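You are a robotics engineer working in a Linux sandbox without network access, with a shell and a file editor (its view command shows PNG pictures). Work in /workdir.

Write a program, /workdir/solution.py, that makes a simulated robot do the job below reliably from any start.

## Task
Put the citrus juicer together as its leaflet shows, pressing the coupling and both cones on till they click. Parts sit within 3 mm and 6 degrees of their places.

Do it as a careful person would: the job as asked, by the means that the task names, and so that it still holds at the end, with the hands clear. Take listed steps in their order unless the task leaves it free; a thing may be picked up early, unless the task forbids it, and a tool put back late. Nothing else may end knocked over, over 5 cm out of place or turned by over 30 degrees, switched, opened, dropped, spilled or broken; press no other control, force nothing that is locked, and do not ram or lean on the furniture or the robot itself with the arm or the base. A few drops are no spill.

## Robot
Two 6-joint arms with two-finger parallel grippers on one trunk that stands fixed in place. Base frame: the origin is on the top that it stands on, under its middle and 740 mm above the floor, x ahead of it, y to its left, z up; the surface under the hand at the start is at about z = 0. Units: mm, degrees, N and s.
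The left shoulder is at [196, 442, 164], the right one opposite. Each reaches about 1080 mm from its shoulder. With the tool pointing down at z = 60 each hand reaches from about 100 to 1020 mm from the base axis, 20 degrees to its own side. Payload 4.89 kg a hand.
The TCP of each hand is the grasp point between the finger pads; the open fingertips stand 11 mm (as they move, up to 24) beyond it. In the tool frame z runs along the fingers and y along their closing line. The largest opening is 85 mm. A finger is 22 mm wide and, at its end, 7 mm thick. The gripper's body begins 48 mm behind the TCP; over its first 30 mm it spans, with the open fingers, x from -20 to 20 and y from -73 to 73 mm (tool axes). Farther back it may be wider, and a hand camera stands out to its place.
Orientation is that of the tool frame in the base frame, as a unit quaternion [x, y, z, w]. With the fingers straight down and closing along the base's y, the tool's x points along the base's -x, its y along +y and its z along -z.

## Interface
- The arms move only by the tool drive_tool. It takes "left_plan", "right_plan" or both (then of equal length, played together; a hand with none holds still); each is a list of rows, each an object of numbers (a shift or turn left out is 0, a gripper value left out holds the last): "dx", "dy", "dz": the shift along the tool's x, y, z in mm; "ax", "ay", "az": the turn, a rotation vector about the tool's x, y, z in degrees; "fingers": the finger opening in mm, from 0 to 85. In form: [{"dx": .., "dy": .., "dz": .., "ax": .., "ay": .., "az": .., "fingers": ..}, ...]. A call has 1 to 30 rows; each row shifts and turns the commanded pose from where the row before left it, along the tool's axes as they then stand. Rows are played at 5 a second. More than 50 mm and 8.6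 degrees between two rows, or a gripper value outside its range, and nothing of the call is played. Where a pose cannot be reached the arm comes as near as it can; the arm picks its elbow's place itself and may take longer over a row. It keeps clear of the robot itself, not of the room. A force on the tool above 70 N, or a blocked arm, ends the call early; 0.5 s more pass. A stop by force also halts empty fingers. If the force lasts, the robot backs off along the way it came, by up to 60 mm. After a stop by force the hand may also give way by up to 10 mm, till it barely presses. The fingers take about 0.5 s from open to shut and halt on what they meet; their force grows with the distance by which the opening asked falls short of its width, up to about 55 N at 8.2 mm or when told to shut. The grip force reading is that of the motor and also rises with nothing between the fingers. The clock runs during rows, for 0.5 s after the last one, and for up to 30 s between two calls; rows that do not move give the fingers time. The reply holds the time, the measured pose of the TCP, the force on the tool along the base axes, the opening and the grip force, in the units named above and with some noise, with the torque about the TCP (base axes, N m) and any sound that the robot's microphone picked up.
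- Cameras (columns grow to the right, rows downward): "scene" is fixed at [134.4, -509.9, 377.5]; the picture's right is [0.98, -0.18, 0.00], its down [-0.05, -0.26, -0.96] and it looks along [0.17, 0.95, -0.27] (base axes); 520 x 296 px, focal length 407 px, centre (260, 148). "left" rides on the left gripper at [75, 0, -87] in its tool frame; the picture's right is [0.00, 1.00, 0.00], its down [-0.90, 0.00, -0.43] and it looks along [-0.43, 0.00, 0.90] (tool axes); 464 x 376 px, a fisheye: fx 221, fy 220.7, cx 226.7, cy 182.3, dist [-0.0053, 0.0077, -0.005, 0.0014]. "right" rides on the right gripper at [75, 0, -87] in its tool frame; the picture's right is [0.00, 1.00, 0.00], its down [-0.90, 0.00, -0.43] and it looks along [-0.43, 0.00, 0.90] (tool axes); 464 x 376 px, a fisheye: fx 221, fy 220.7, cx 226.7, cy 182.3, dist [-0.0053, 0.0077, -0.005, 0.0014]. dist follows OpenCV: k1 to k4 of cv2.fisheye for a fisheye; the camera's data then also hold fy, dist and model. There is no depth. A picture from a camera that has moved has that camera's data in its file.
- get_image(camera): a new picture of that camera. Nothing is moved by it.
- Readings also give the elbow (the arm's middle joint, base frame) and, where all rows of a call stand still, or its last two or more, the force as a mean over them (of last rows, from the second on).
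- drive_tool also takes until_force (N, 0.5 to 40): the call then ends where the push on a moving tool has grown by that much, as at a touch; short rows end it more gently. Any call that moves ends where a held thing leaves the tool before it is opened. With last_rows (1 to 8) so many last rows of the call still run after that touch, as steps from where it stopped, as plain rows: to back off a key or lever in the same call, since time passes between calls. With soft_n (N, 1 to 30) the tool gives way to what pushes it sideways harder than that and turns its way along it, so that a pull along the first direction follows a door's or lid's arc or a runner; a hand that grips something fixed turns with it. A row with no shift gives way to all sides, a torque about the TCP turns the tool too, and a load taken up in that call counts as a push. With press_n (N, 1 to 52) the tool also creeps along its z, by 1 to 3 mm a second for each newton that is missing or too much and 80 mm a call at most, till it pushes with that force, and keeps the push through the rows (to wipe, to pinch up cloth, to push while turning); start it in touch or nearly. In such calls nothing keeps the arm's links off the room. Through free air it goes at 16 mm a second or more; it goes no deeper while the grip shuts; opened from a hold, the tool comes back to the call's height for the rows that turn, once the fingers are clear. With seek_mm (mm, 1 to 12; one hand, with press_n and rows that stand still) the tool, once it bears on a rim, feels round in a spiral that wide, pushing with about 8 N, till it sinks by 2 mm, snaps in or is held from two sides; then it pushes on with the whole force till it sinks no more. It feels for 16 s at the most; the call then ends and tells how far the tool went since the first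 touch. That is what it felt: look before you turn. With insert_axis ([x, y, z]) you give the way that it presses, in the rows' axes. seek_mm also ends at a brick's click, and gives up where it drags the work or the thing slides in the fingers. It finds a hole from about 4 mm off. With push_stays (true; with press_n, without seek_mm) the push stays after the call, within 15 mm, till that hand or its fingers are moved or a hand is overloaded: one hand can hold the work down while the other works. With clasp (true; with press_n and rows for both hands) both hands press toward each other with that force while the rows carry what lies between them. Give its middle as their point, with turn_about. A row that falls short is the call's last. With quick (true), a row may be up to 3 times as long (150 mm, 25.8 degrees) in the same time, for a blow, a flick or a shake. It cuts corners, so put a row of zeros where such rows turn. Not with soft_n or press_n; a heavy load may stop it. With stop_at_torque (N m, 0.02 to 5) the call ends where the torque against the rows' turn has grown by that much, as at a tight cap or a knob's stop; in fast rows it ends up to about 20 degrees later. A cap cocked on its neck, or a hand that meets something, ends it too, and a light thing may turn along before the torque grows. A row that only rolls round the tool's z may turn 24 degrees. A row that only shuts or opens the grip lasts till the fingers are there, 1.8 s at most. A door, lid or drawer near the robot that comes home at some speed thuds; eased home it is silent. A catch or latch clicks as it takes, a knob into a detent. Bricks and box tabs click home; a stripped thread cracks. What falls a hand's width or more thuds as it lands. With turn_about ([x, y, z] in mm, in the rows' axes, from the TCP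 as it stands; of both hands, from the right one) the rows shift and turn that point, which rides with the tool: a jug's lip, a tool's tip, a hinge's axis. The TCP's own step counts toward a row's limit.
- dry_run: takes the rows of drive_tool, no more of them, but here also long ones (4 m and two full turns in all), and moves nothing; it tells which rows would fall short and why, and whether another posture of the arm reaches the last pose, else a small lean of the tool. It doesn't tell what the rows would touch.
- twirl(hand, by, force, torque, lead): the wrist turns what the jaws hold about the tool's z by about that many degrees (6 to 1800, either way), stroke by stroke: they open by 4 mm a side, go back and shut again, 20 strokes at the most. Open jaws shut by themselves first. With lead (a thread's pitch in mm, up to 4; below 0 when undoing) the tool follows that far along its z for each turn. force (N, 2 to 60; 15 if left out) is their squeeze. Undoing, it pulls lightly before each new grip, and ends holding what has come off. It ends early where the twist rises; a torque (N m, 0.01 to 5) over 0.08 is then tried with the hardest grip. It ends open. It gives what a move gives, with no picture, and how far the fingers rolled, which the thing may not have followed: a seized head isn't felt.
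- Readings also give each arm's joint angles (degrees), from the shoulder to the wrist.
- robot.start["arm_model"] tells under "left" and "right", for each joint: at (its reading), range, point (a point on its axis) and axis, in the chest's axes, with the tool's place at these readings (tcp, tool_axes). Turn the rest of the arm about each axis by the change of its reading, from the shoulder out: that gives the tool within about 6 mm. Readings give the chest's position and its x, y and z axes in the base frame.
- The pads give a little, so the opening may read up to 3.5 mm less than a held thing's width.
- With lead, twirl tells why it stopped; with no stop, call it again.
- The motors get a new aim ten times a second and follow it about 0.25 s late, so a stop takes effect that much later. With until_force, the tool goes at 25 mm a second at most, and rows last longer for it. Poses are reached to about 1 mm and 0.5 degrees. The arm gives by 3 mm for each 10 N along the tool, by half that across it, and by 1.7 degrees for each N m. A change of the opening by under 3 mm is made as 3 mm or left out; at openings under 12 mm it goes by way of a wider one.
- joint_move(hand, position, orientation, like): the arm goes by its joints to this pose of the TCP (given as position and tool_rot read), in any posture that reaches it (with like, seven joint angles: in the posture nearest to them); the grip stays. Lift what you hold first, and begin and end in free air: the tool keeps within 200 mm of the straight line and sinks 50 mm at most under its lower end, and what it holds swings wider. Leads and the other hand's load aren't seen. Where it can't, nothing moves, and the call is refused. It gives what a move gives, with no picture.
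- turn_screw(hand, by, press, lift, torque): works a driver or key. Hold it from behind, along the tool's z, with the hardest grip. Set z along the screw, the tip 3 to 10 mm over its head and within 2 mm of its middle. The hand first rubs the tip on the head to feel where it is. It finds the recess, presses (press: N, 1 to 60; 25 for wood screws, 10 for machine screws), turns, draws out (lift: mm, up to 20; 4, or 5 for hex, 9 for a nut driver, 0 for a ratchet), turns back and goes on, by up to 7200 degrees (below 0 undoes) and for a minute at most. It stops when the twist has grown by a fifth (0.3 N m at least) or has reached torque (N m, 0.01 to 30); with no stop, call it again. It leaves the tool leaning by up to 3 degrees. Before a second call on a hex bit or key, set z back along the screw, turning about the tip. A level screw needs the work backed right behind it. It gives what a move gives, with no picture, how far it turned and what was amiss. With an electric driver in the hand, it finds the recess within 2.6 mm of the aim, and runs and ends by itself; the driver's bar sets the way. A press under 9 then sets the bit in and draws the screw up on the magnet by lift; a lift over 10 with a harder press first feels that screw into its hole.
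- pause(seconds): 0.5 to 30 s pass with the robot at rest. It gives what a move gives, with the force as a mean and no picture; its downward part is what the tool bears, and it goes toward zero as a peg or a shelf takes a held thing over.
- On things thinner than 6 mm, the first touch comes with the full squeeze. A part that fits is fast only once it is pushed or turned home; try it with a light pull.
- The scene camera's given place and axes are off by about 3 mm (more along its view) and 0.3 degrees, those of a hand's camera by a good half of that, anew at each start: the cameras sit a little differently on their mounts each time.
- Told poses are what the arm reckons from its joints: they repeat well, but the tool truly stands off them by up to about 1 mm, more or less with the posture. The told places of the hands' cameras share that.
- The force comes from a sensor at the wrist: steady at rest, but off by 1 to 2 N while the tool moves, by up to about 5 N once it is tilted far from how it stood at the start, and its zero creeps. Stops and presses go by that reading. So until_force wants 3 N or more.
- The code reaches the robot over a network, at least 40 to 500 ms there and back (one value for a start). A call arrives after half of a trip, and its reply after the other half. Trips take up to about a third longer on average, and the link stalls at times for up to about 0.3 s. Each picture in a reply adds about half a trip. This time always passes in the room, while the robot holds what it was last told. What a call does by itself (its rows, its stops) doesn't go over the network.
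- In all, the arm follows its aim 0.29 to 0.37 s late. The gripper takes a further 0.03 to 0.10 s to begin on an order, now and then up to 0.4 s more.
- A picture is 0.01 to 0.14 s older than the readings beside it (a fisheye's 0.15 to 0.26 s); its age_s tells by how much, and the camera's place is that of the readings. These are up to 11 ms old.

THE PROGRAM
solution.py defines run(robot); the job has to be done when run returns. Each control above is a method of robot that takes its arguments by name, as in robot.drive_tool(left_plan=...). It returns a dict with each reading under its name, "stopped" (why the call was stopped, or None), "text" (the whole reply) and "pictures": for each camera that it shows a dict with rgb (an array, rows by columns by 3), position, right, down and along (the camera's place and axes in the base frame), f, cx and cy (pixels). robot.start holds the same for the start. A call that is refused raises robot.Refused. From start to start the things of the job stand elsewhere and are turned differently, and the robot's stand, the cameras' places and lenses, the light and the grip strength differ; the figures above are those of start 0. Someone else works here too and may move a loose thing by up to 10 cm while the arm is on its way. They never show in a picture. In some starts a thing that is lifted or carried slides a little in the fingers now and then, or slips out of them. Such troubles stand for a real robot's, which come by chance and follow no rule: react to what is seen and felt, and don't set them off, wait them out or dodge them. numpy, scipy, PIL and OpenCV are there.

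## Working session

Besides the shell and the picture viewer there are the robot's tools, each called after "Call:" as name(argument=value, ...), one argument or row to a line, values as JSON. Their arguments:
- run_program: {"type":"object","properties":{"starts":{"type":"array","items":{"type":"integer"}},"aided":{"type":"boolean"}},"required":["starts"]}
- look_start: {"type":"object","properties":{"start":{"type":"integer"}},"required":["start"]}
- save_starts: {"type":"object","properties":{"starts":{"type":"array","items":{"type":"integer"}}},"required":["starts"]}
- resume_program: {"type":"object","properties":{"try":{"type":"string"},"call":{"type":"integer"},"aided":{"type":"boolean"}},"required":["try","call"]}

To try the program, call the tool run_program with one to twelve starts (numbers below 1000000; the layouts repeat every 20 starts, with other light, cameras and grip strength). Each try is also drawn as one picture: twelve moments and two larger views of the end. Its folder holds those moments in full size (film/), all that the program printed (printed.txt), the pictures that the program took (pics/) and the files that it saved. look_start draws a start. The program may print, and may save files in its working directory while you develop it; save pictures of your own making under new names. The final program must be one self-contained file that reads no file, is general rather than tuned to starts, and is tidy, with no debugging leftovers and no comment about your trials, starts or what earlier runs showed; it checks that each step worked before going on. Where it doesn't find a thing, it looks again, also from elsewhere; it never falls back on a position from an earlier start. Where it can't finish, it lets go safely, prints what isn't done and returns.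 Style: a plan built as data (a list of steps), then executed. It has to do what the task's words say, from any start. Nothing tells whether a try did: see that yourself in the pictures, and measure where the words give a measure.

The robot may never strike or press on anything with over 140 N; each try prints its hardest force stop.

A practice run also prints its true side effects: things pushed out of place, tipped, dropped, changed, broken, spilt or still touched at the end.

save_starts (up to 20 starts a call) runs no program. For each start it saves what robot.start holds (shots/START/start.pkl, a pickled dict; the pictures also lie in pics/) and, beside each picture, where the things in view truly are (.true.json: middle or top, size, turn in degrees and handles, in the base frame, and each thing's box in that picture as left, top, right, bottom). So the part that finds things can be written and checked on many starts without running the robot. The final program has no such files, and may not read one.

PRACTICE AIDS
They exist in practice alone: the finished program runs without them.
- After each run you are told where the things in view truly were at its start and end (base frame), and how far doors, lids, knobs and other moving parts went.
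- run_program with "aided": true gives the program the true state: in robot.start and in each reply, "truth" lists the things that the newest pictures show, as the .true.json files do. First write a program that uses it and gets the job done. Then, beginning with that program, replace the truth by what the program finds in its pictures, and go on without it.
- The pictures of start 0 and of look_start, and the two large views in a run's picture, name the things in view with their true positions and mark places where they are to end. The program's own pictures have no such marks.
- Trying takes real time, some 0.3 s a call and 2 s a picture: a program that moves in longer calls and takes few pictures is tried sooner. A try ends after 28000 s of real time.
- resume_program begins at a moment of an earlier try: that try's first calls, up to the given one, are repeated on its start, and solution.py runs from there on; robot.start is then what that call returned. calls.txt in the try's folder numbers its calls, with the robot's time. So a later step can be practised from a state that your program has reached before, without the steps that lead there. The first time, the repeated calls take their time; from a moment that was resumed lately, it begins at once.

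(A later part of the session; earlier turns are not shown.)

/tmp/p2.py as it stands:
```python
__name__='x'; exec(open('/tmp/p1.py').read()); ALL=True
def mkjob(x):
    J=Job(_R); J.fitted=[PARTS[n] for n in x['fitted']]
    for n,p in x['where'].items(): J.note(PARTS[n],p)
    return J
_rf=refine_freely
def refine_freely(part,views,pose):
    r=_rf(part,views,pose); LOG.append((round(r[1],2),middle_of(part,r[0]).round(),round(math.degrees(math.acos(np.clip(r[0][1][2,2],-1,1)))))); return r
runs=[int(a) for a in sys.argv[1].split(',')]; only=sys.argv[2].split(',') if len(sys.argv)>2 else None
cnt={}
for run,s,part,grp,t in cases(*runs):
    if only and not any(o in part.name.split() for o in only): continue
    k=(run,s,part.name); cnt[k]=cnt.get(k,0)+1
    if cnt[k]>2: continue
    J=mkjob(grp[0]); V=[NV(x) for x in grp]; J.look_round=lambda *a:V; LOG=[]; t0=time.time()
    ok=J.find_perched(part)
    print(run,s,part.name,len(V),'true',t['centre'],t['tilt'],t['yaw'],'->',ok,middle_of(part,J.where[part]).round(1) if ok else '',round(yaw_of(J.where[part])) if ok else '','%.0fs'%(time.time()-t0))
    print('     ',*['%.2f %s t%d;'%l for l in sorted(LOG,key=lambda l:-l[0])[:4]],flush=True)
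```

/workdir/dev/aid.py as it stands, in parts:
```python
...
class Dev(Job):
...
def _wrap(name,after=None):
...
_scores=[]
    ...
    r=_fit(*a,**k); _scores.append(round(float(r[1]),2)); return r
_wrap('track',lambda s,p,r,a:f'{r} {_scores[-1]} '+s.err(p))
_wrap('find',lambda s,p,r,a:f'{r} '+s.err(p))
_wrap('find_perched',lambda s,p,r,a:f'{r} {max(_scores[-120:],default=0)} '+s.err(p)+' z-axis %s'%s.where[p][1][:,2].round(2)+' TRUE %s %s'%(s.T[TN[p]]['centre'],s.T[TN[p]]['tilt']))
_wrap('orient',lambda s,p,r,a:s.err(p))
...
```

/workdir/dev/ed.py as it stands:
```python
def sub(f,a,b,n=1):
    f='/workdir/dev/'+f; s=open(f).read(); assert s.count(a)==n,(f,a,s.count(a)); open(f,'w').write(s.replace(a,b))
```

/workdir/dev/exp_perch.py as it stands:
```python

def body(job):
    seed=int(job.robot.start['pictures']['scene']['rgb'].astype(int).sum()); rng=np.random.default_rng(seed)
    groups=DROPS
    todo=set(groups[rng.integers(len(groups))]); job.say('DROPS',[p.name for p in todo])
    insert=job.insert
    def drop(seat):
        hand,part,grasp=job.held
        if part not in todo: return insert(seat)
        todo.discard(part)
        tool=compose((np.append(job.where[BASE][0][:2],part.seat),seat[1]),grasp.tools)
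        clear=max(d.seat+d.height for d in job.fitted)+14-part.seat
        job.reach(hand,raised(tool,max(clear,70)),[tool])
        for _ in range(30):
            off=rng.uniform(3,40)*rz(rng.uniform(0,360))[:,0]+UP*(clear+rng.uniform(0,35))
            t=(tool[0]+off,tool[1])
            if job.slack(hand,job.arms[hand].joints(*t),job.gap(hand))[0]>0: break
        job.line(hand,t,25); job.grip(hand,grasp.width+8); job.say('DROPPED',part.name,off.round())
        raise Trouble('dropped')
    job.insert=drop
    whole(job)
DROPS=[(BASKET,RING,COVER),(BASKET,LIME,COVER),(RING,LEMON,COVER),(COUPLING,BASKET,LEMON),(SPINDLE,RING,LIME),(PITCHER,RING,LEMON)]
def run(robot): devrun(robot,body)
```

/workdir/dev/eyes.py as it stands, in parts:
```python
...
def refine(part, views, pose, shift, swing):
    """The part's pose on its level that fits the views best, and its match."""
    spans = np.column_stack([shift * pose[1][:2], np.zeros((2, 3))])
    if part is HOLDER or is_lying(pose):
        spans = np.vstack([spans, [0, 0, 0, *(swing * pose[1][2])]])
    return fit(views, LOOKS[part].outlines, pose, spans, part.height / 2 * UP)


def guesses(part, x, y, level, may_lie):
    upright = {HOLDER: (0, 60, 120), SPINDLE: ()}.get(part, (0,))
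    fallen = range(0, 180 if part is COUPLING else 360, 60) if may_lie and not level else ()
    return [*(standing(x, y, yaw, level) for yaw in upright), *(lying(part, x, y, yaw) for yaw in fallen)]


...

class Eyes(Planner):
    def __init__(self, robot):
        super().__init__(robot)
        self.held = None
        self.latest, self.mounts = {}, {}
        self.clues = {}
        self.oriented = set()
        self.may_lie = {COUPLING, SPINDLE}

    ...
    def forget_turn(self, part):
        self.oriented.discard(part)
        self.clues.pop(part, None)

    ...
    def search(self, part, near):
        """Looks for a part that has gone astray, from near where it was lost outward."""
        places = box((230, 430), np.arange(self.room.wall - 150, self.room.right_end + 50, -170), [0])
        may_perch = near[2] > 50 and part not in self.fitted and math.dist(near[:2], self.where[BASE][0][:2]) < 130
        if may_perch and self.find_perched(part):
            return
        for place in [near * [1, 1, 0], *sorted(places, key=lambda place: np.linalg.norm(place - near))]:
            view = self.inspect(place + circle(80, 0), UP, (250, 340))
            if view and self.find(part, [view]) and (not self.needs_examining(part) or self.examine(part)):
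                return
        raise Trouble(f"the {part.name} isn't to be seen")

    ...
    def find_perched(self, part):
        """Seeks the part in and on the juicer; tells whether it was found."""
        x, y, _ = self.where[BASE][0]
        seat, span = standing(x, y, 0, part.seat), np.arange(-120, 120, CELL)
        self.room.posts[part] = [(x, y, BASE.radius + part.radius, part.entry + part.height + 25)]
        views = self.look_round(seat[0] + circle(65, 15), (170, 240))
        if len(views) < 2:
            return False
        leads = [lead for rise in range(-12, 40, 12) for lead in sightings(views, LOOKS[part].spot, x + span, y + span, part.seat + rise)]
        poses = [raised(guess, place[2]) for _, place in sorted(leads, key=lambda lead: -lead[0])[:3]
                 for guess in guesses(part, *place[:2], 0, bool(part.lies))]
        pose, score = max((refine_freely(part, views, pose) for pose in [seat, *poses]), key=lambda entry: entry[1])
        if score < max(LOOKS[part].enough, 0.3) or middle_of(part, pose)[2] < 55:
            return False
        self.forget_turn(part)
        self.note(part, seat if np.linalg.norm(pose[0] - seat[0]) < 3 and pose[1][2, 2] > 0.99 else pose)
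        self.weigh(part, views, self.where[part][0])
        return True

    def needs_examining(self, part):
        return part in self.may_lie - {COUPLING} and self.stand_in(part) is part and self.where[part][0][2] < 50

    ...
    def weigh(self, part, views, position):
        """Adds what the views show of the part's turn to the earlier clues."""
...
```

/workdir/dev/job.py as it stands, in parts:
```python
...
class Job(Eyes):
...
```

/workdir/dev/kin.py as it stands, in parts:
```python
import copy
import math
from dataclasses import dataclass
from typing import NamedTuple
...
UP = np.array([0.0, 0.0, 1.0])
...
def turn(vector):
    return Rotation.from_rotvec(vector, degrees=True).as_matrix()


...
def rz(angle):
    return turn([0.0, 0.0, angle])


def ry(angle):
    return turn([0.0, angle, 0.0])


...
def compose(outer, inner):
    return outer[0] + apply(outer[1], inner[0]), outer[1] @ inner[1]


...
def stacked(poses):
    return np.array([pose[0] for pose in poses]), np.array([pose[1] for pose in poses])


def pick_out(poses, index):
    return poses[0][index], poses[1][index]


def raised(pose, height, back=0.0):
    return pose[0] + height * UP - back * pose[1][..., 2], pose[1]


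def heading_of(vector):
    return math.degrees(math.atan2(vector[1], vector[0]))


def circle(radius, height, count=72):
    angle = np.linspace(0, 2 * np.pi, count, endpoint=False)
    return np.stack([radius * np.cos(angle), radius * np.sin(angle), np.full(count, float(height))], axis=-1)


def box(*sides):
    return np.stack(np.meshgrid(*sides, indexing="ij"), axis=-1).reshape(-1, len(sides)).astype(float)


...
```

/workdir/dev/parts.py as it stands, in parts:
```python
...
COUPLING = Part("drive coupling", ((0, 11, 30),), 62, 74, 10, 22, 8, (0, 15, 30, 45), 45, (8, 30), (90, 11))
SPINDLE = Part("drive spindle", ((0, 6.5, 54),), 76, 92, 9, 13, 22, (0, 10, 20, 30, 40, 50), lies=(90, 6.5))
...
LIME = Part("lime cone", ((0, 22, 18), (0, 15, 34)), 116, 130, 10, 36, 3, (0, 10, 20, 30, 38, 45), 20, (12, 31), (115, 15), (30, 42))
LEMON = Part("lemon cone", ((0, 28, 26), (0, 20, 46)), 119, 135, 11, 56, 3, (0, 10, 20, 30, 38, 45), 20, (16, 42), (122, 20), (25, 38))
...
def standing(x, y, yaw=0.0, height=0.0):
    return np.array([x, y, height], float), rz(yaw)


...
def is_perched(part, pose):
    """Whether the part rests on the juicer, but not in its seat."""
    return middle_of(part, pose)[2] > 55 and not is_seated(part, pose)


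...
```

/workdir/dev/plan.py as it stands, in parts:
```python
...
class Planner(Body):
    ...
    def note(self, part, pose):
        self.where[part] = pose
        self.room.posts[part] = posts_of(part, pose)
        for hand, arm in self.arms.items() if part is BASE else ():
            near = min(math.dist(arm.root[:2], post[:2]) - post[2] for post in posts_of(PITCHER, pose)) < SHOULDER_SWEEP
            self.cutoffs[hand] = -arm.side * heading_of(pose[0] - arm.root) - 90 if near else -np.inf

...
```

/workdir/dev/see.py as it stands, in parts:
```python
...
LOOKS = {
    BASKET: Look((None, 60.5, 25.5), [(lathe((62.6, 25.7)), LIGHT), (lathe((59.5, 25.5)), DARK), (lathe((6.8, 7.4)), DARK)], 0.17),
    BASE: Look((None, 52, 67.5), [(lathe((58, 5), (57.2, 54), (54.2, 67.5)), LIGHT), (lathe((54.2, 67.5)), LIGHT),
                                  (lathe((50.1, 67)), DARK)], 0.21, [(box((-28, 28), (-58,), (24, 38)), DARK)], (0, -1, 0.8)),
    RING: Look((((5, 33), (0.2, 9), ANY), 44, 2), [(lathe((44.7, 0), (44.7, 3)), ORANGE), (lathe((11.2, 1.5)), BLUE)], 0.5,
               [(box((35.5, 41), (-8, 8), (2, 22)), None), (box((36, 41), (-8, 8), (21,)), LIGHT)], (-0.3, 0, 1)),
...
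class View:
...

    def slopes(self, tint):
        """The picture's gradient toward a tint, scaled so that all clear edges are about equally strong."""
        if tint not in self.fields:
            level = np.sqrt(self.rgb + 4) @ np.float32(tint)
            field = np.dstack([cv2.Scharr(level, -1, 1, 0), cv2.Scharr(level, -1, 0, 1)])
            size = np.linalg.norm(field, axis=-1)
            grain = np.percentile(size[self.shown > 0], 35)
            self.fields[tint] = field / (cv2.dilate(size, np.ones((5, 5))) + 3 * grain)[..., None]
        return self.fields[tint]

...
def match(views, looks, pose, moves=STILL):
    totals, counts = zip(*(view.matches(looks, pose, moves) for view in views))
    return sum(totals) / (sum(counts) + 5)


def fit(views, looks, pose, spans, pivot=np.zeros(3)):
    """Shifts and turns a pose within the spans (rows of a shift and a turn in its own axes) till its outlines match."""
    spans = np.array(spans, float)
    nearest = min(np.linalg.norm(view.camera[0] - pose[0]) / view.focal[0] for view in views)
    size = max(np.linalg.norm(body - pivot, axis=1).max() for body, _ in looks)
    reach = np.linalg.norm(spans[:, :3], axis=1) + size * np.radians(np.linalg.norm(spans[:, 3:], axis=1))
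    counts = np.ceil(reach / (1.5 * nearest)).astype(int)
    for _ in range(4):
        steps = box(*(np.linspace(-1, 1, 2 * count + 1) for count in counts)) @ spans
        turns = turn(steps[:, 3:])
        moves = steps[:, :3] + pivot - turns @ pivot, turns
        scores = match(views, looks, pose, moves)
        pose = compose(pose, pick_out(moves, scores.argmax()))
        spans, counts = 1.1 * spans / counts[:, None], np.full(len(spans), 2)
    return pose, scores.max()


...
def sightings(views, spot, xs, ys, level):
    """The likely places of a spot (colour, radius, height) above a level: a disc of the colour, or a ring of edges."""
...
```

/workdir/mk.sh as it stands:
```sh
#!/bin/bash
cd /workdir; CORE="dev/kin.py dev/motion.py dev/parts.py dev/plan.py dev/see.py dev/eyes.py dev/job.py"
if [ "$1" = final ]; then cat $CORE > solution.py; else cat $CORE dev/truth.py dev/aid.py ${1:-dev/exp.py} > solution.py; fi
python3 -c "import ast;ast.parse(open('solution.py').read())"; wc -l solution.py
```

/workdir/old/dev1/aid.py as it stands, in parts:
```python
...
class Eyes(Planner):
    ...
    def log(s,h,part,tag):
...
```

```bash
cd /workdir && cat dev/slips.py; ls runs | awk -F_ '{print $1}' | uniq -c | tr '\n' ' '; python3 dev/slips.py 21 22 23 24 25 26 27 28 29 30 2>&1 | cut -c1-220
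```

```text
exec(open('/workdir/dev/env.py').read())
import re
for run in map(int,sys.argv[1:]):
  for s,S in allshots(run):
    L=open(f'/workdir/runs/{run:03d}_start{s}/log.txt').read().split('\n'); prev=None; picks=0
    for k,l in enumerate(L):
        m=re.match(r' *(\d+) +grip (\w) 0 -> (\S+) \[(.*?)\]',l)
        if m and float(m.group(3))>3: picks+=1
        if m and float(m.group(3))<3 and 'put_back' in L[k-1]:
            t=int(m.group(1)); name=L[k-1].split('put_back')[1].strip()
            after=[x for x in S if x['state']['time_s']>t and name in x['seen']]
            if not after: print(run,s,name,'never seen'); continue
            T=after[0]['truth']; c=np.array(T[name]['centre']); b=np.array(T[TN[BASE]]['centre']); h=np.array(m.group(4).split(),float)
            print(run,s,'%-18s'%name,'t',t,'hand z %.0f, %.0f from juicer'%(h[2],math.dist(h[:2],b[:2])),'-> z %.0f tilt %.0f, %.0f from juicer'%(c[2],T[name]['tilt'],math.dist(c[:2],b[:2])),'| after',after[0]['tag'].split()[0],[x.split(None,1)[1][:40].strip() for x in L[:k] if re.match(r' *\d+ +(pick|insert|set_down)',x)][-1])
      1 002       1 003       1 004       1 005       1 006       1 007       1 008       3 009       9 010       8 011       1 012       1 013       1 014       1 015       1 016       1 017       1 018       1 019       6 020      12 021      10 022       4 023       4 024       6 025       8 026       4 027       4 028       8 029       8 030 23 2 drive coupling     t 68 hand z 135, 221 from juicer -> z 11 tilt 90, 225 from juicer | after fit:coupling set_down drive coupling
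24 1 drive coupling     t 70 hand z 59, 249 from juicer -> z 11 tilt 90, 244 from juicer | after fit:coupling pick drive coupling
24 1 pulp basket        t 612 hand z 63, 183 from juicer -> z 13 tilt 0, 184 from juicer | after fit:basket pick pulp basket
24 2 pulp control ring  t 470 hand z 208, 217 from juicer -> z 12 tilt 0, 253 from juicer | after fit:ring insert pulp control ring
25 11 juice pitcher      t 534 hand z 71, 434 from juicer -> z 30 tilt 0, 433 from juicer | after fit:pitcher set_down juice pitcher
25 11 juice pitcher      t 605 hand z 77, 435 from juicer -> z 30 tilt 0, 442 from juicer | after fit:pitcher pick juice pitcher
25 5 dust cover         t 802 hand z 108, 330 from juicer -> z 32 tilt 0, 330 from juicer | after fit:cover pick dust cover
25 6 dust cover         t 537 hand z 110, 402 from juicer -> z 32 tilt 0, 399 from juicer | after fit:cover pick dust cover
26 10 pulp basket        t 286 hand z 174, 144 from juicer -> z 13 tilt 0, 177 from juicer | after fit:basket insert pulp basket
26 13 juice pitcher      t 205 hand z 155, 208 from juicer -> z 30 tilt 0, 256 from juicer | after fit:pitcher pick juice pitcher
26 13 pulp control ring  t 658 hand z 255, 93 from juicer -> z 12 tilt 0, 162 from juicer | after fit:ring insert pulp control ring
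26 13 pulp control ring  t 686 hand z 149, 136 from juicer -> z 12 tilt 0, 150 from juicer | after fit:ring pick pulp control ring
26 13 lime cone          t 924 hand z 179, 125 from juicer -> z 15 tilt 115, 304 from juicer | after fit:lime insert lime cone
26 9 pulp basket        t 311 hand z 59, 192 from juicer -> z 13 tilt 0, 190 from juicer | after fit:basket pick pulp basket
26 9 pulp control ring  t 552 hand z 181, 167 from juicer -> z 3 tilt 166, 319 from juicer | after fit:ring set_down pulp control ring
28 15 pulp control ring  t 486 hand z 221, 204 from juicer -> z 3 tilt 166, 216 from juicer | after fit:ring set_down pulp control ring
28 17 drive coupling     t 128 hand z 111, 15 from juicer -> z 79 tilt 61, 16 from juicer | after fit:coupling insert drive coupling
28 18 drive spindle      t 239 hand z 120, 124 from juicer -> z 7 tilt 90, 140 from juicer | after fit:spindle insert drive spindle
28 18 pulp control ring  t 580 hand z 194, 320 from juicer -> z 3 tilt 166, 434 from juicer | after fit:ring set_down pulp control ring
29 117 pulp basket        t 346 hand z 202, 1 from juicer -> z 139 tilt 8, 31 from juicer | after fit:basket insert pulp basket
29 117 pulp basket        t 402 hand z 137, 142 from juicer -> z 13 tilt 0, 120 from juicer | after fit:basket pick pulp basket
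29 117 pulp control ring  t 544 hand z 227, 34 from juicer -> z 3 tilt 166, 115 from juicer | after fit:ring insert pulp control ring
29 19 pulp basket        t 397 hand z 47, 245 from juicer -> z 13 tilt 0, 243 from juicer | after fit:basket pick pulp basket
29 9 drive coupling     t 97 hand z 135, 239 from juicer -> z 15 tilt 0, 224 from juicer | after fit:coupling pick drive coupling
29 9 pulp control ring  t 794 hand z 149, 330 from juicer -> z 12 tilt 0, 325 from juicer | after fit:ring pick pulp control ring
30 200 drive spindle      t 214 hand z 187, 5 from juicer -> z 69 tilt 90, 27 from juicer | after fit:spindle pick drive spindle
30 201 drive spindle      t 196 hand z 184, 23 from juicer -> z 89 tilt 0, 23 from juicer | after fit:spindle pick drive spindle
30 202 juice pitcher      t 234 hand z 219, 20 from juicer -> z 92 tilt 0, 9 from juicer | after fit:pitcher pick juice pitcher
30 203 drive spindle      t 193 hand z 162, 130 from juicer -> z 31 tilt 0, 132 from juicer | after fit:spindle pick drive spindle
30 203 pulp basket        t 360 hand z 180, 17 from juicer -> z 141 tilt 8, 18 from juicer | after fit:basket pick pulp basket
30 203 pulp control ring  t 964 hand z 206, 58 from juicer -> z 143 tilt 2, 19 from juicer | after fit:ring pick pulp control ring
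30 204 pulp basket        t 345 hand z 180, 9 from juicer -> z 141 tilt 8, 14 from juicer | after fit:basket pick pulp basket
30 204 lime cone          t 1323 hand z 185, 23 from juicer -> z 127 tilt 116, 37 from juicer | after fit:lime pick lime cone
30 206 pulp basket        t 312 hand z 204, 31 from juicer -> z 13 tilt 0, 125 from juicer | after fit:basket pick pulp basket
30 206 lime cone          t 488 hand z 206, 5 from juicer -> z 139 tilt 42, 10 from juicer | after fit:lime pick lime cone
30 206 dust cover         t 934 hand z 285, 17 from juicer -> z 162 tilt 14, 8 from juicer | after fit:cover pick dust cover
30 207 juice pitcher      t 227 hand z 193, 38 from juicer -> z 30 tilt 0, 125 from juicer | after fit:pitcher pick juice pitcher
30 207 pulp control ring  t 422 hand z 220, 32 from juicer -> z 121 tilt 0, 1 from juicer | after fit:ring pick pulp control ring
30 208 drive spindle      t 238 hand z 178, 7 from juicer -> z 7 tilt 90, 115 from juicer | after fit:spindle pick drive spindle
30 208 pulp control ring  t 551 hand z 197, 50 from juicer -> z 140 tilt 5, 13 from juicer | after fit:ring pick pulp control ring
```

```bash
cd /workdir && cat > /tmp/e2.py <<'EOF'
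exec(open('/workdir/dev/ed.py').read())
sub('see.py','''    def slopes(self, tint):''','''    @functools.cached_property
    def blurred(self):
        view = copy.copy(self)
        view.rgb, view.fields = cv2.GaussianBlur(self.rgb, (0, 0), 2), {}
        return view

    def slopes(self, tint):''')
sub('kin.py','import copy\n','import copy\nimport functools\n')
sub('see.py','''def fit(views, looks, pose, spans, pivot=np.zeros(3)):''','''def best_step(views, looks, pose, steps, pivot):
    """The pose after the step (a shift and a turn about the pivot, in its own axes) that matches best, and its match."""
    turns = turn(steps[:, 3:])
    moves = steps[:, :3] + pivot - turns @ pivot, turns
    scores = match(views, looks, pose, moves)
    return compose(pose, pick_out(moves, scores.argmax())), scores.max()


def fit(views, looks, pose, spans, pivot=np.zeros(3)):''')
sub('see.py','''within the spans (rows of a shift and a turn in its own axes) till''','''within the spans (the longest step of each kind) till''')
sub('see.py','''        steps = box(*(np.linspace(-1, 1, 2 * count + 1) for count in counts)) @ spans
        turns = turn(steps[:, 3:])
        moves = steps[:, :3] + pivot - turns @ pivot, turns
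        scores = match(views, looks, pose, moves)
        pose = compose(pose, pick_out(moves, scores.argmax()))
        spans, counts = 1.1 * spans / counts[:, None], np.full(len(spans), 2)
    return pose, scores.max()
''','''        pose, score = best_step(views, looks, pose, box(*(np.linspace(-1, 1, 2 * count + 1) for count in counts)) @ spans, pivot)
        spans, counts = 1.1 * spans / counts[:, None], np.full(len(spans), 2)
    return pose, score
''')
s=open('/workdir/dev/eyes.py').read()
a=s.index('def refine_freely'); b=s.index('class Eyes')
s=s[:a]+'''def refine_freely(part, views, pose, random):
    """The same at any height and slant, found in ever smaller random steps and at first on blurred views."""
    swing = 57 / max(part.radius, part.height / 2)
    for size in np.geomspace(10, 0.4, 14):
        steps = random.normal(0, size, (500, 6)) * [1, 1, 1, swing, swing, 0]
        steps[0] = 0
        shown = [view.blurred if size > 2.5 else view for view in views]
        pose, score = best_step(shown, LOOKS[part].outlines, pose, steps, LOOKS[part].spot[2] * UP)
    axis = pose[1][:, 2]
    return (pose[0], rz(heading_of(axis)) @ ry(math.degrees(math.acos(np.clip(axis[2], -1, 1)))) @ rz(180)), score


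'''+s[b:]
# put guesses after refine_freely
g0=s.index('def guesses'); g1=s.index('def refine_freely'); g2=s.index('class Eyes')
s=s[:g0]+s[g1:g2]+s[g0:g1]+s[g2:]
a=s.index('        leads = [lead for rise'); b=s.index('    def needs_examining')
s=s[:a]+'''        leads = [lead for rise in (0, 15, 30) for lead in sightings(views, LOOKS[part].spot, x + span, y + span, part.seat + rise)]
        poses = [standing(*place[:2], 0, place[2]) for place in seat[0] + circle(22, 20, 8)]
        for _, place in sorted(leads, key=lambda lead: -lead[0])[:2]:
            poses += [raised(guess, place[2]) for guess in guesses(part, *place[:2], 0, part in (COUPLING, LIME, LEMON))]
        fits = [refine_freely(part, views, pose, self.random) for pose in poses if part is not SPINDLE]
        fits = [(pose, score - 0.1) for pose, score in fits if is_perched(part, pose)]
        pose, score = max([refine(part, views, seat, 3, 0), *fits], key=lambda entry: entry[1])
        if score > LOOKS[part].enough:
            self.forget_turn(part)
            self.note(part, pose)
            self.weigh(part, views, pose[0])
        return score > LOOKS[part].enough

'''+s[b:]
open('/workdir/dev/eyes.py','w').write(s)
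sub('eyes.py','for pose in poses if part is not SPINDLE]','for pose in poses]')
sub('eyes.py','may_perch = near[2] > 50 and part not in self.fitted and','may_perch = near[2] > 50 and part not in (*self.fitted, SPINDLE) and')
sub('aid.py',"{max(_scores[-120:],default=0)}","{_scores[-1:]} {s.free}")
sub('aid.py',"_wrap('track',","""_rf=refine_freely
Dev.free=0
def refine_freely(*a):
    r=_rf(*a); Dev.free=round(max(Dev.free,float(r[1])),2); return r
_fp=Job.find_perched
def _fp2(s,part): Dev.free=0; return _fp(s,part)
Job.find_perched=_fp2
_wrap('track',""")
EOF
python3 /tmp/e2.py && sed -i 's/def refine_freely(part,views,pose):/def refine_freely(part,views,pose,rn):/; s/r=_rf(part,views,pose);/r=_rf(part,views,pose,rn);/' /tmp/p2.py && python3 /tmp/p2.py 30 pitcher,basket,ring,lime,cover
```

```text
30 202 juice pitcher 3 true [404.0, 48.0, 92.0] 0 11.0 -> True [395.7  46.3  92. ] 12 6s
      0.11 [396.  43.  82.] t14; 0.11 [393.  44.  91.] t8; 0.10 [404.  46. 124.] t19; 0.10 [403.  46. 124.] t19;
30 202 juice pitcher 3 true [404.0, 48.0, 92.0] 0 11.0 -> False   6s
      0.12 [392.  46.  90.] t12; 0.10 [400.  41.  90.] t4; 0.10 [389.  36.  83.] t5; 0.09 [404.  49. 110.] t13;
30 203 pulp basket 3 true [201.0, 343.0, 141.0] 8 -14.0 -> True [200.5 342.9 141.4] 44 3s
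      0.56 [200. 343. 141.] t7; 0.56 [200. 343. 141.] t8; 0.56 [200. 343. 141.] t7; 0.56 [201. 343. 141.] t7;
30 203 pulp basket 3 true [201.0, 343.0, 141.0] 8 -14.0 -> True [200.1 342.8 141.9] 41 3s
      0.52 [200. 343. 142.] t7; 0.52 [200. 343. 142.] t7; 0.52 [200. 343. 142.] t7; 0.52 [200. 343. 142.] t7;
30 203 pulp control ring 3 true [198.0, 346.0, 143.0] 2 176.0 -> True [197.2 345.8 142.9] 176 3s
      0.82 [197. 346. 143.] t2; 0.82 [197. 346. 143.] t2; 0.82 [197. 346. 143.] t3; 0.82 [197. 346. 143.] t2;
30 204 pulp basket 3 true [399.0, 259.0, 141.0] 8 -89.0 -> True [398.5 259.1 142.2] 60 4s
      0.65 [398. 259. 142.] t7; 0.65 [398. 259. 142.] t7; 0.64 [398. 259. 142.] t7; 0.64 [398. 259. 142.] t8;
30 204 pulp basket 3 true [399.0, 259.0, 141.0] 8 -89.0 -> True [398.9 258.6 142.6] 62 4s
      0.56 [399. 259. 143.] t7; 0.56 [399. 259. 143.] t7; 0.56 [399. 259. 143.] t7; 0.55 [399. 259. 142.] t7;
30 204 lime cone 3 true [440.0, 254.0, 127.0] 116 68.0 -> True [438.7 253.7 126.7] 10 2s
      0.79 [439. 254. 127.] t114; 0.79 [439. 254. 127.] t115; 0.79 [439. 254. 127.] t115; 0.79 [439. 254. 127.] t114;
30 204 lime cone 3 true [440.0, 253.0, 127.0] 116 68.0 -> True [440.1 252.6 127.7] 10 3s
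      0.78 [440. 253. 128.] t115; 0.78 [440. 253. 128.] t115; 0.78 [440. 253. 128.] t115; 0.78 [440. 253. 128.] t116;
30 206 pulp basket 3 true [429.0, 305.0, 13.0] 0 -74.0 -> False   3s
      0.10 [402. 192. 136.] t29; 0.09 [405. 192. 121.] t23; 0.09 [381. 184. 153.] t5; 0.09 [380. 186. 168.] t22;
30 206 lime cone 3 true [407.0, 173.0, 139.0] 42 63.0 -> True [406.3 173.4 140.7] 111 3s
      0.82 [406. 173. 141.] t36; 0.82 [406. 173. 141.] t36; 0.82 [406. 173. 141.] t37; 0.82 [407. 173. 140.] t38;
30 206 dust cover 3 true [402.0, 175.0, 162.0] 14 82.0 -> True [401.  173.7 162.7] -107 1s
      0.81 [402. 174. 163.] t15; 0.81 [402. 173. 163.] t17; 0.81 [401. 174. 163.] t16; 0.81 [401. 174. 163.] t17;
30 207 juice pitcher 3 true [259.0, 104.0, 30.0] 0 83.0 -> False   6s
      0.13 [151. 131. 104.] t16; 0.13 [145. 127. 104.] t17; 0.12 [148. 146.  97.] t1; 0.12 [144. 164. 104.] t18;
30 207 pulp control ring 3 true [141.0, 145.0, 121.0] 0 -167.0 -> True [141.9 144.3 120.5] -168 3s
      0.86 [142. 145. 121.] t2; 0.86 [142. 145. 121.] t1; 0.86 [142. 145. 121.] t2; 0.86 [142. 144. 121.] t2;
30 208 pulp control ring 3 true [364.0, 4.0, 140.0] 5 172.0 -> True [365.    4.7 142.1] 172 3s
      0.82 [365.   5. 142.] t2; 0.82 [365.   5. 142.] t3; 0.82 [365.   5. 142.] t3; 0.82 [365.   5. 142.] t2;
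```

```bash
cd /workdir && sed -i 's/^DROPS=.*/DROPS=[(BASKET,RING,COVER),(COUPLING,BASKET,RING,COVER),(BASKET,RING,LEMON,COVER),(COUPLING,BASKET,LEMON),(COUPLING,RING,LIME,COVER),(PITCHER,RING,LEMON)]/' dev/exp_perch.py && ./mk.sh dev/exp_perch.py && cat > dev/pz.sh <<'EOF'
#!/bin/bash
for d in /workdir/runs/$1_start*; do echo "=== ${d##*start}"; grep -E "DROP|find_perched|Trying|TROUBLE|Error|DONE|STOPPED|File|heard.*thud" $d/log.txt | grep -v "again: dropped" | sed -E 's/ +/ /g; s/ERR.*z-axis/z/; s/find_perched/FP/; s/Trying again: /! /; s/pulp (control )?|drive |juice |dust | cone//g' | cut -c1-150 | uniq | awk -v n=${2:-14} 'NR<=n || /TROUBLE|DONE|Error/'; done
EOF
chmod +x dev/pz.sh
```

```text
1820 solution.py
```

Call:
run_program(
  starts=[209,210,211,212,213,214,215,218],
  aided=true,
)

```text
start 209: the program ran to its end; ended at 1390 s after 1010 calls; force stops 0; side effects: none; picture: runs/031_start209/film.png
truly, at the start (base frame, mm): juicer motor base middle [355.0, 537.0, 37.0], turned 37.0 degrees; drive spindle middle [304.0, 688.0, 31.0], turned -105.0 degrees; juice pitcher middle [124.0, 799.0, 30.0], turned 176.0 degrees; pulp basket middle [418.0, 356.0, 13.0], turned -91.0 degrees; pulp control ring middle [410.0, 214.0, 12.0], turned 8.0 degrees; dust cover middle [416.0, 923.0, 32.0], turned -156.0 degrees; drive coupling middle [216.0, 364.0, 11.0], turned -118.0 degrees; lime cone middle [227.0, 443.0, 17.0], turned -28.0 degrees; lemon cone middle [207.0, 618.0, 23.0], turned -160.0 degrees; glass vase middle [361.0, -55.0, 50.0], turned -90.0 degrees; glass vase middle [441.0, -55.0, 50.0], turned -90.0 degrees; stand post middle [276.0, 3.0, 51.0], turned -90.0 degrees; stand post middle [276.0, -53.0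, 51.0], turned -90.0 degrees; brass thumb nut middle [326.0, 75.0, 8.0], turned -90.0 degrees; brass thumb nut middle [271.0, 75.0, 8.0], turned -90.0 degrees; post holder middle [276.0, -25.0, 10.0], turned -90.0 degrees
truly, at the end (base frame, mm): juicer motor base middle [356.0, 538.0, 37.0], turned 34.0 degrees; juice pitcher middle [364.0, 544.0, 92.0], turned 39.0 degrees; pulp basket middle [356.0, 539.0, 119.0], turned -89.0 degrees; pulp control ring middle [356.0, 540.0, 121.0], turned 43.0 degrees; dust cover middle [356.0, 539.0, 157.0], turned -155.0 degrees; lemon cone middle [356.0, 539.0, 142.0], turned 174.0 degrees; spindle holder middle [304.0, 688.0, 9.0], turned -105.0 degrees; citrus juicer leaflet middle [638.0, 543.0, 133.0], turned -90.0 degrees

start 210: the program ran to its end; ended at 1184 s after 735 calls; force stops 0; side effects: none; picture: runs/031_start210/film.png
truly, at the start (base frame, mm): juicer motor base middle [395.0, 120.0, 37.0], turned 77.0 degrees; drive spindle middle [242.0, 199.0, 31.0], turned -91.0 degrees; juice pitcher middle [432.0, 272.0, 30.0], turned -1.0 degrees; pulp basket middle [435.0, -71.0, 13.0], turned 89.0 degrees; pulp control ring middle [451.0, -234.0, 12.0], turned 105.0 degrees; dust cover middle [461.0, 427.0, 32.0], turned 179.0 degrees; drive coupling middle [238.0, -104.0, 11.0], turned 171.0 degrees; lime cone middle [506.0, 80.0, 17.0], turned 95.0 degrees; lemon cone middle [275.0, 49.0, 23.0], turned 97.0 degrees; citrus juicer leaflet middle [640.0, 100.0, 133.0], turned -90.0 degrees; spindle holder middle [242.0, 199.0, 9.0], turned -91.0 degrees
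truly, at the end (base frame, mm): juicer motor base middle [398.0, 128.0, 37.0], turned 81.0 degrees; juice pitcher middle [398.0, 136.0, 92.0], turned 93.0 degrees; pulp basket middle [398.0, 126.0, 119.0], turned 86.0 degrees; pulp control ring middle [397.0, 126.0, 121.0], turned 80.0 degrees; dust cover middle [398.0, 126.0, 157.0], turned -172.0 degrees; lemon cone middle [398.0, 127.0, 142.0], turned 123.0 degrees; citrus juicer leaflet middle [630.0, 92.0, 133.0], turned -88.0 degrees; spindle holder middle [242.0, 199.0, 9.0], turned -91.0 degrees

start 211: the program ran to its end; ended at 1891 s after 1031 calls; force stops 0; side effects: none; picture: runs/031_start211/film.png
truly, at the start (base frame, mm): juicer motor base middle [206.0, 319.0, 37.0], turned 163.0 degrees; drive spindle middle [177.0, 478.0, 31.0], turned -72.0 degrees; juice pitcher middle [378.0, 569.0, 30.0], turned -2.0 degrees; pulp basket middle [388.0, 187.0, 13.0], turned 103.0 degrees; pulp control ring middle [99.0, 160.0, 12.0], turned 177.0 degrees; dust cover middle [172.0, 703.0, 32.0], turned -117.0 degrees; drive coupling middle [264.0, 198.0, 11.0], turned 158.0 degrees; lime cone middle [437.0, 402.0, 17.0], turned -149.0 degrees; lemon cone middle [345.0, 443.0, 23.0], turned -62.0 degrees; spindle holder middle [177.0, 478.0, 9.0], turned -72.0 degrees; brass thumb nut middle [276.0, -125.0, 8.0], turned -90.0 degrees; brass thumb nut middle [221.0, -125.0, 8.0], turned -90.0 degrees; stand post middle [226.0, -197.0, 51.0], turned -90.0 degrees; glass vase middle [391.0, -255.0, 50.0], turned -90.0 degrees; glass vase middle [311.0, -255.0, 50.0], turned -90.0 degrees; stand post middle [226.0, -253.0, 51.0], turned -90.0 degrees
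truly, at the end (base frame, mm): juicer motor base middle [206.0, 319.0, 37.0], turned 163.0 degrees; drive spindle middle [207.0, 322.0, 103.0], turned -77.0 degrees; juice pitcher middle [169.0, 294.0, 112.0], turned -177.0 degrees; pulp basket middle [388.0, 187.0, 13.0], turned 103.0 degrees; pulp control ring middle [99.0, 160.0, 12.0], turned 177.0 degrees; dust cover middle [230.0, 61.0, 32.0], turned -117.0 degrees; drive coupling middle [206.0, 319.0, 77.0], turned -138.0 degrees; lime cone middle [437.0, 402.0, 17.0], turned -149.0 degrees; lemon cone middle [345.0, 443.0, 23.0], turned -62.0 degrees; spindle holder middle [177.0, 480.0, 9.0], turned -72.0 degrees; citrus juicer leaflet middle [590.0, 400.0, 133.0], turned -90.0 degrees

start 212: the program ran to its end; ended at 745 s after 543 calls; force stops 0; side effects: none; picture: runs/031_start212/film.png
truly, at the start (base frame, mm): juicer motor base middle [344.0, 52.0, 37.0], turned -55.0 degrees; drive spindle middle [316.0, 193.0, 31.0], turned -106.0 degrees; juice pitcher middle [456.0, 275.0, 30.0], turned 0.0 degrees; pulp basket middle [561.0, -189.0, 13.0], turned -87.0 degrees; pulp control ring middle [267.0, -250.0, 12.0], turned 81.0 degrees; dust cover middle [264.0, 388.0, 32.0], turned -62.0 degrees; drive coupling middle [280.0, 268.0, 11.0], turned 10.0 degrees; lime cone middle [493.0, 41.0, 17.0], turned 92.0 degrees; lemon cone middle [224.0, 191.0, 23.0], turned -112.0 degrees; citrus juicer leaflet middle [644.0, 112.0, 133.0], turned -91.0 degrees; spindle holder middle [316.0, 193.0, 9.0], turned -106.0 degrees
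truly, at the end (base frame, mm): juicer motor base middle [343.0, 52.0, 37.0], turned -56.0 degrees; juice pitcher middle [349.0, 43.0, 92.0], turned -57.0 degrees; pulp basket middle [344.0, 52.0, 119.0], turned -93.0 degrees; pulp control ring middle [344.0, 52.0, 121.0], turned -64.0 degrees; dust cover middle [345.0, 51.0, 157.0], turned -62.0 degrees; lemon cone middle [344.0, 52.0, 142.0], turned -130.0 degrees; spindle holder middle [316.0, 193.0, 9.0], turned -106.0 degrees; citrus juicer leaflet middle [644.0, 112.0, 133.0], turned -91.0 degrees

start 213: the program ran to its end; ended at 1015 s after 628 calls; force stops 0; side effects: none; picture: runs/031_start213/film.png
truly, at the start (base frame, mm): juicer motor base middle [410.0, 100.0, 37.0], turned 78.0 degrees; drive spindle middle [263.0, 168.0, 31.0], turned -77.0 degrees; juice pitcher middle [409.0, 310.0, 30.0], turned 8.0 degrees; pulp basket middle [452.0, -113.0, 13.0], turned -87.0 degrees; pulp control ring middle [233.0, -225.0, 12.0], turned 55.0 degrees; dust cover middle [581.0, 425.0, 32.0], turned 174.0 degrees; drive coupling middle [298.0, -27.0, 11.0], turned 138.0 degrees; lime cone middle [227.0, -58.0, 17.0], turned 89.0 degrees; lemon cone middle [214.0, 58.0, 23.0], turned 63.0 degrees; citrus juicer leaflet middle [640.0, 100.0, 133.0], turned -90.0 degrees
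truly, at the end (base frame, mm): juicer motor base middle [410.0, 100.0, 37.0], turned 78.0 degrees; juice pitcher middle [413.0, 110.0, 92.0], turned 78.0 degrees; pulp basket middle [412.0, 100.0, 119.0], turned -88.0 degrees; pulp control ring middle [413.0, 100.0, 121.0], turned 77.0 degrees; dust cover middle [412.0, 99.0, 157.0], turned 102.0 degrees; lemon cone middle [412.0, 100.0, 142.0], turned 55.0 degrees; spindle holder middle [263.0, 168.0, 9.0], turned -77.0 degrees; citrus juicer leaflet middle [640.0, 100.0, 133.0], turned -90.0 degrees

start 214: the program ran to its end; ended at 750 s after 538 calls; force stops 0; side effects: none; picture: runs/031_start214/film.png
truly, at the start (base frame, mm): juicer motor base middle [410.0, 485.0, 37.0], turned 53.0 degrees; drive spindle middle [277.0, 487.0, 31.0], turned -91.0 degrees; juice pitcher middle [408.0, 679.0, 30.0], turned 11.0 degrees; pulp basket middle [432.0, 277.0, 13.0], turned -176.0 degrees; pulp control ring middle [245.0, 201.0, 12.0], turned -53.0 degrees; dust cover middle [415.0, 837.0, 32.0], turned 77.0 degrees; drive coupling middle [412.0, 156.0, 11.0], turned -141.0 degrees; lime cone middle [259.0, 311.0, 17.0], turned 21.0 degrees; lemon cone middle [289.0, 827.0, 23.0], turned 133.0 degrees; brass thumb nut middle [326.0, -25.0, 8.0], turned -90.0 degrees; stand post middle [276.0, -97.0, 51.0], turned -90.0 degrees; brass thumb nut middle [271.0, -25.0, 8.0], turned -90.0 degrees; glass vase middle [361.0, -155.0, 50.0], turned -90.0 degrees; glass vase middle [441.0, -155.0, 50.0], turned -90.0 degrees; stand post middle [276.0, -153.0, 51.0], turned -90.0 degrees; spindle holder middle [277.0, 487.0, 9.0], turned -91.0 degrees
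truly, at the end (base frame, mm): juicer motor base middle [411.0, 485.0, 37.0], turned 53.0 degrees; juice pitcher middle [417.0, 492.0, 92.0], turned 51.0 degrees; pulp basket middle [412.0, 485.0, 119.0], turned -177.0 degrees; pulp control ring middle [412.0, 485.0, 121.0], turned 51.0 degrees; dust cover middle [411.0, 485.0, 157.0], turned 15.0 degrees; lemon cone middle [411.0, 485.0, 142.0], turned 88.0 degrees; citrus juicer leaflet middle [646.0, 494.0, 133.0], turned -92.0 degrees; spindle holder middle [277.0, 487.0, 9.0], turned -91.0 degrees

start 215: the program ran to its end; ended at 1023 s after 648 calls; force stops 0; side effects: none; picture: runs/031_start215/film.png
truly, at the start (base frame, mm): juicer motor base middle [354.0, 190.0, 37.0], turned -95.0 degrees; drive spindle middle [310.0, 314.0, 31.0], turned -92.0 degrees; juice pitcher middle [416.0, 432.0, 30.0], turned 96.0 degrees; pulp basket middle [383.0, -45.0, 13.0], turned 175.0 degrees; pulp control ring middle [145.0, 44.0, 12.0], turned 25.0 degrees; dust cover middle [223.0, 527.0, 32.0], turned -22.0 degrees; drive coupling middle [257.0, 187.0, 11.0], turned 63.0 degrees; lime cone middle [485.0, 84.0, 17.0], turned 73.0 degrees; lemon cone middle [480.0, 286.0, 23.0], turned -59.0 degrees; spindle holder middle [310.0, 314.0, 9.0], turned -92.0 degrees; citrus juicer leaflet middle [643.0, 174.0, 133.0], turned -91.0 degrees; brass thumb nut middle [326.0, -325.0, 8.0], turned -90.0 degrees
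truly, at the end (base frame, mm): juicer motor base middle [355.0, 190.0, 37.0], turned -95.0 degrees; juice pitcher middle [354.0, 180.0, 92.0], turned -97.0 degrees; pulp basket middle [355.0, 189.0, 119.0], turned 175.0 degrees; pulp control ring middle [354.0, 189.0, 121.0], turned -99.0 degrees; dust cover middle [354.0, 189.0, 157.0], turned -22.0 degrees; lemon cone middle [355.0, 190.0, 142.0], turned -14.0 degrees; spindle holder middle [310.0, 315.0, 9.0], turned -92.0 degrees; citrus juicer leaflet middle [643.0, 174.0, 133.0], turned -91.0 degrees

start 218: the program ran to its end; ended at 1390 s after 964 calls; force stops 0; side effects: none; picture: runs/031_start218/film.png
truly, at the start (base frame, mm): juicer motor base middle [162.0, 151.0, 37.0], turned -25.0 degrees; drive spindle middle [332.0, 275.0, 31.0], turned -115.0 degrees; juice pitcher middle [406.0, 153.0, 30.0], turned -5.0 degrees; pulp basket middle [438.0, -63.0, 13.0], turned -167.0 degrees; pulp control ring middle [284.0, -114.0, 12.0], turned -114.0 degrees; dust cover middle [481.0, 385.0, 32.0], turned 178.0 degrees; drive coupling middle [162.0, 3.0, 11.0], turned -3.0 degrees; lime cone middle [263.0, 10.0, 17.0], turned -82.0 degrees; lemon cone middle [206.0, 299.0, 23.0], turned -174.0 degrees; citrus juicer leaflet middle [635.0, 74.0, 133.0], turned -88.0 degrees; spindle holder middle [332.0, 275.0, 9.0], turned -115.0 degrees
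truly, at the end (base frame, mm): juicer motor base middle [162.0, 151.0, 37.0], turned -25.0 degrees; juice pitcher middle [171.0, 148.0, 92.0], turned -27.0 degrees; pulp basket middle [162.0, 153.0, 119.0], turned -166.0 degrees; pulp control ring middle [162.0, 154.0, 121.0], turned -22.0 degrees; dust cover middle [162.0, 154.0, 157.0], turned 118.0 degrees; lime cone middle [162.0, 153.0, 133.0], turned 69.0 degrees; lemon cone middle [162.0, 153.0, 142.0], turned 170.0 degrees; spindle holder middle [332.0, 275.0, 9.0], turned -115.0 degrees
```

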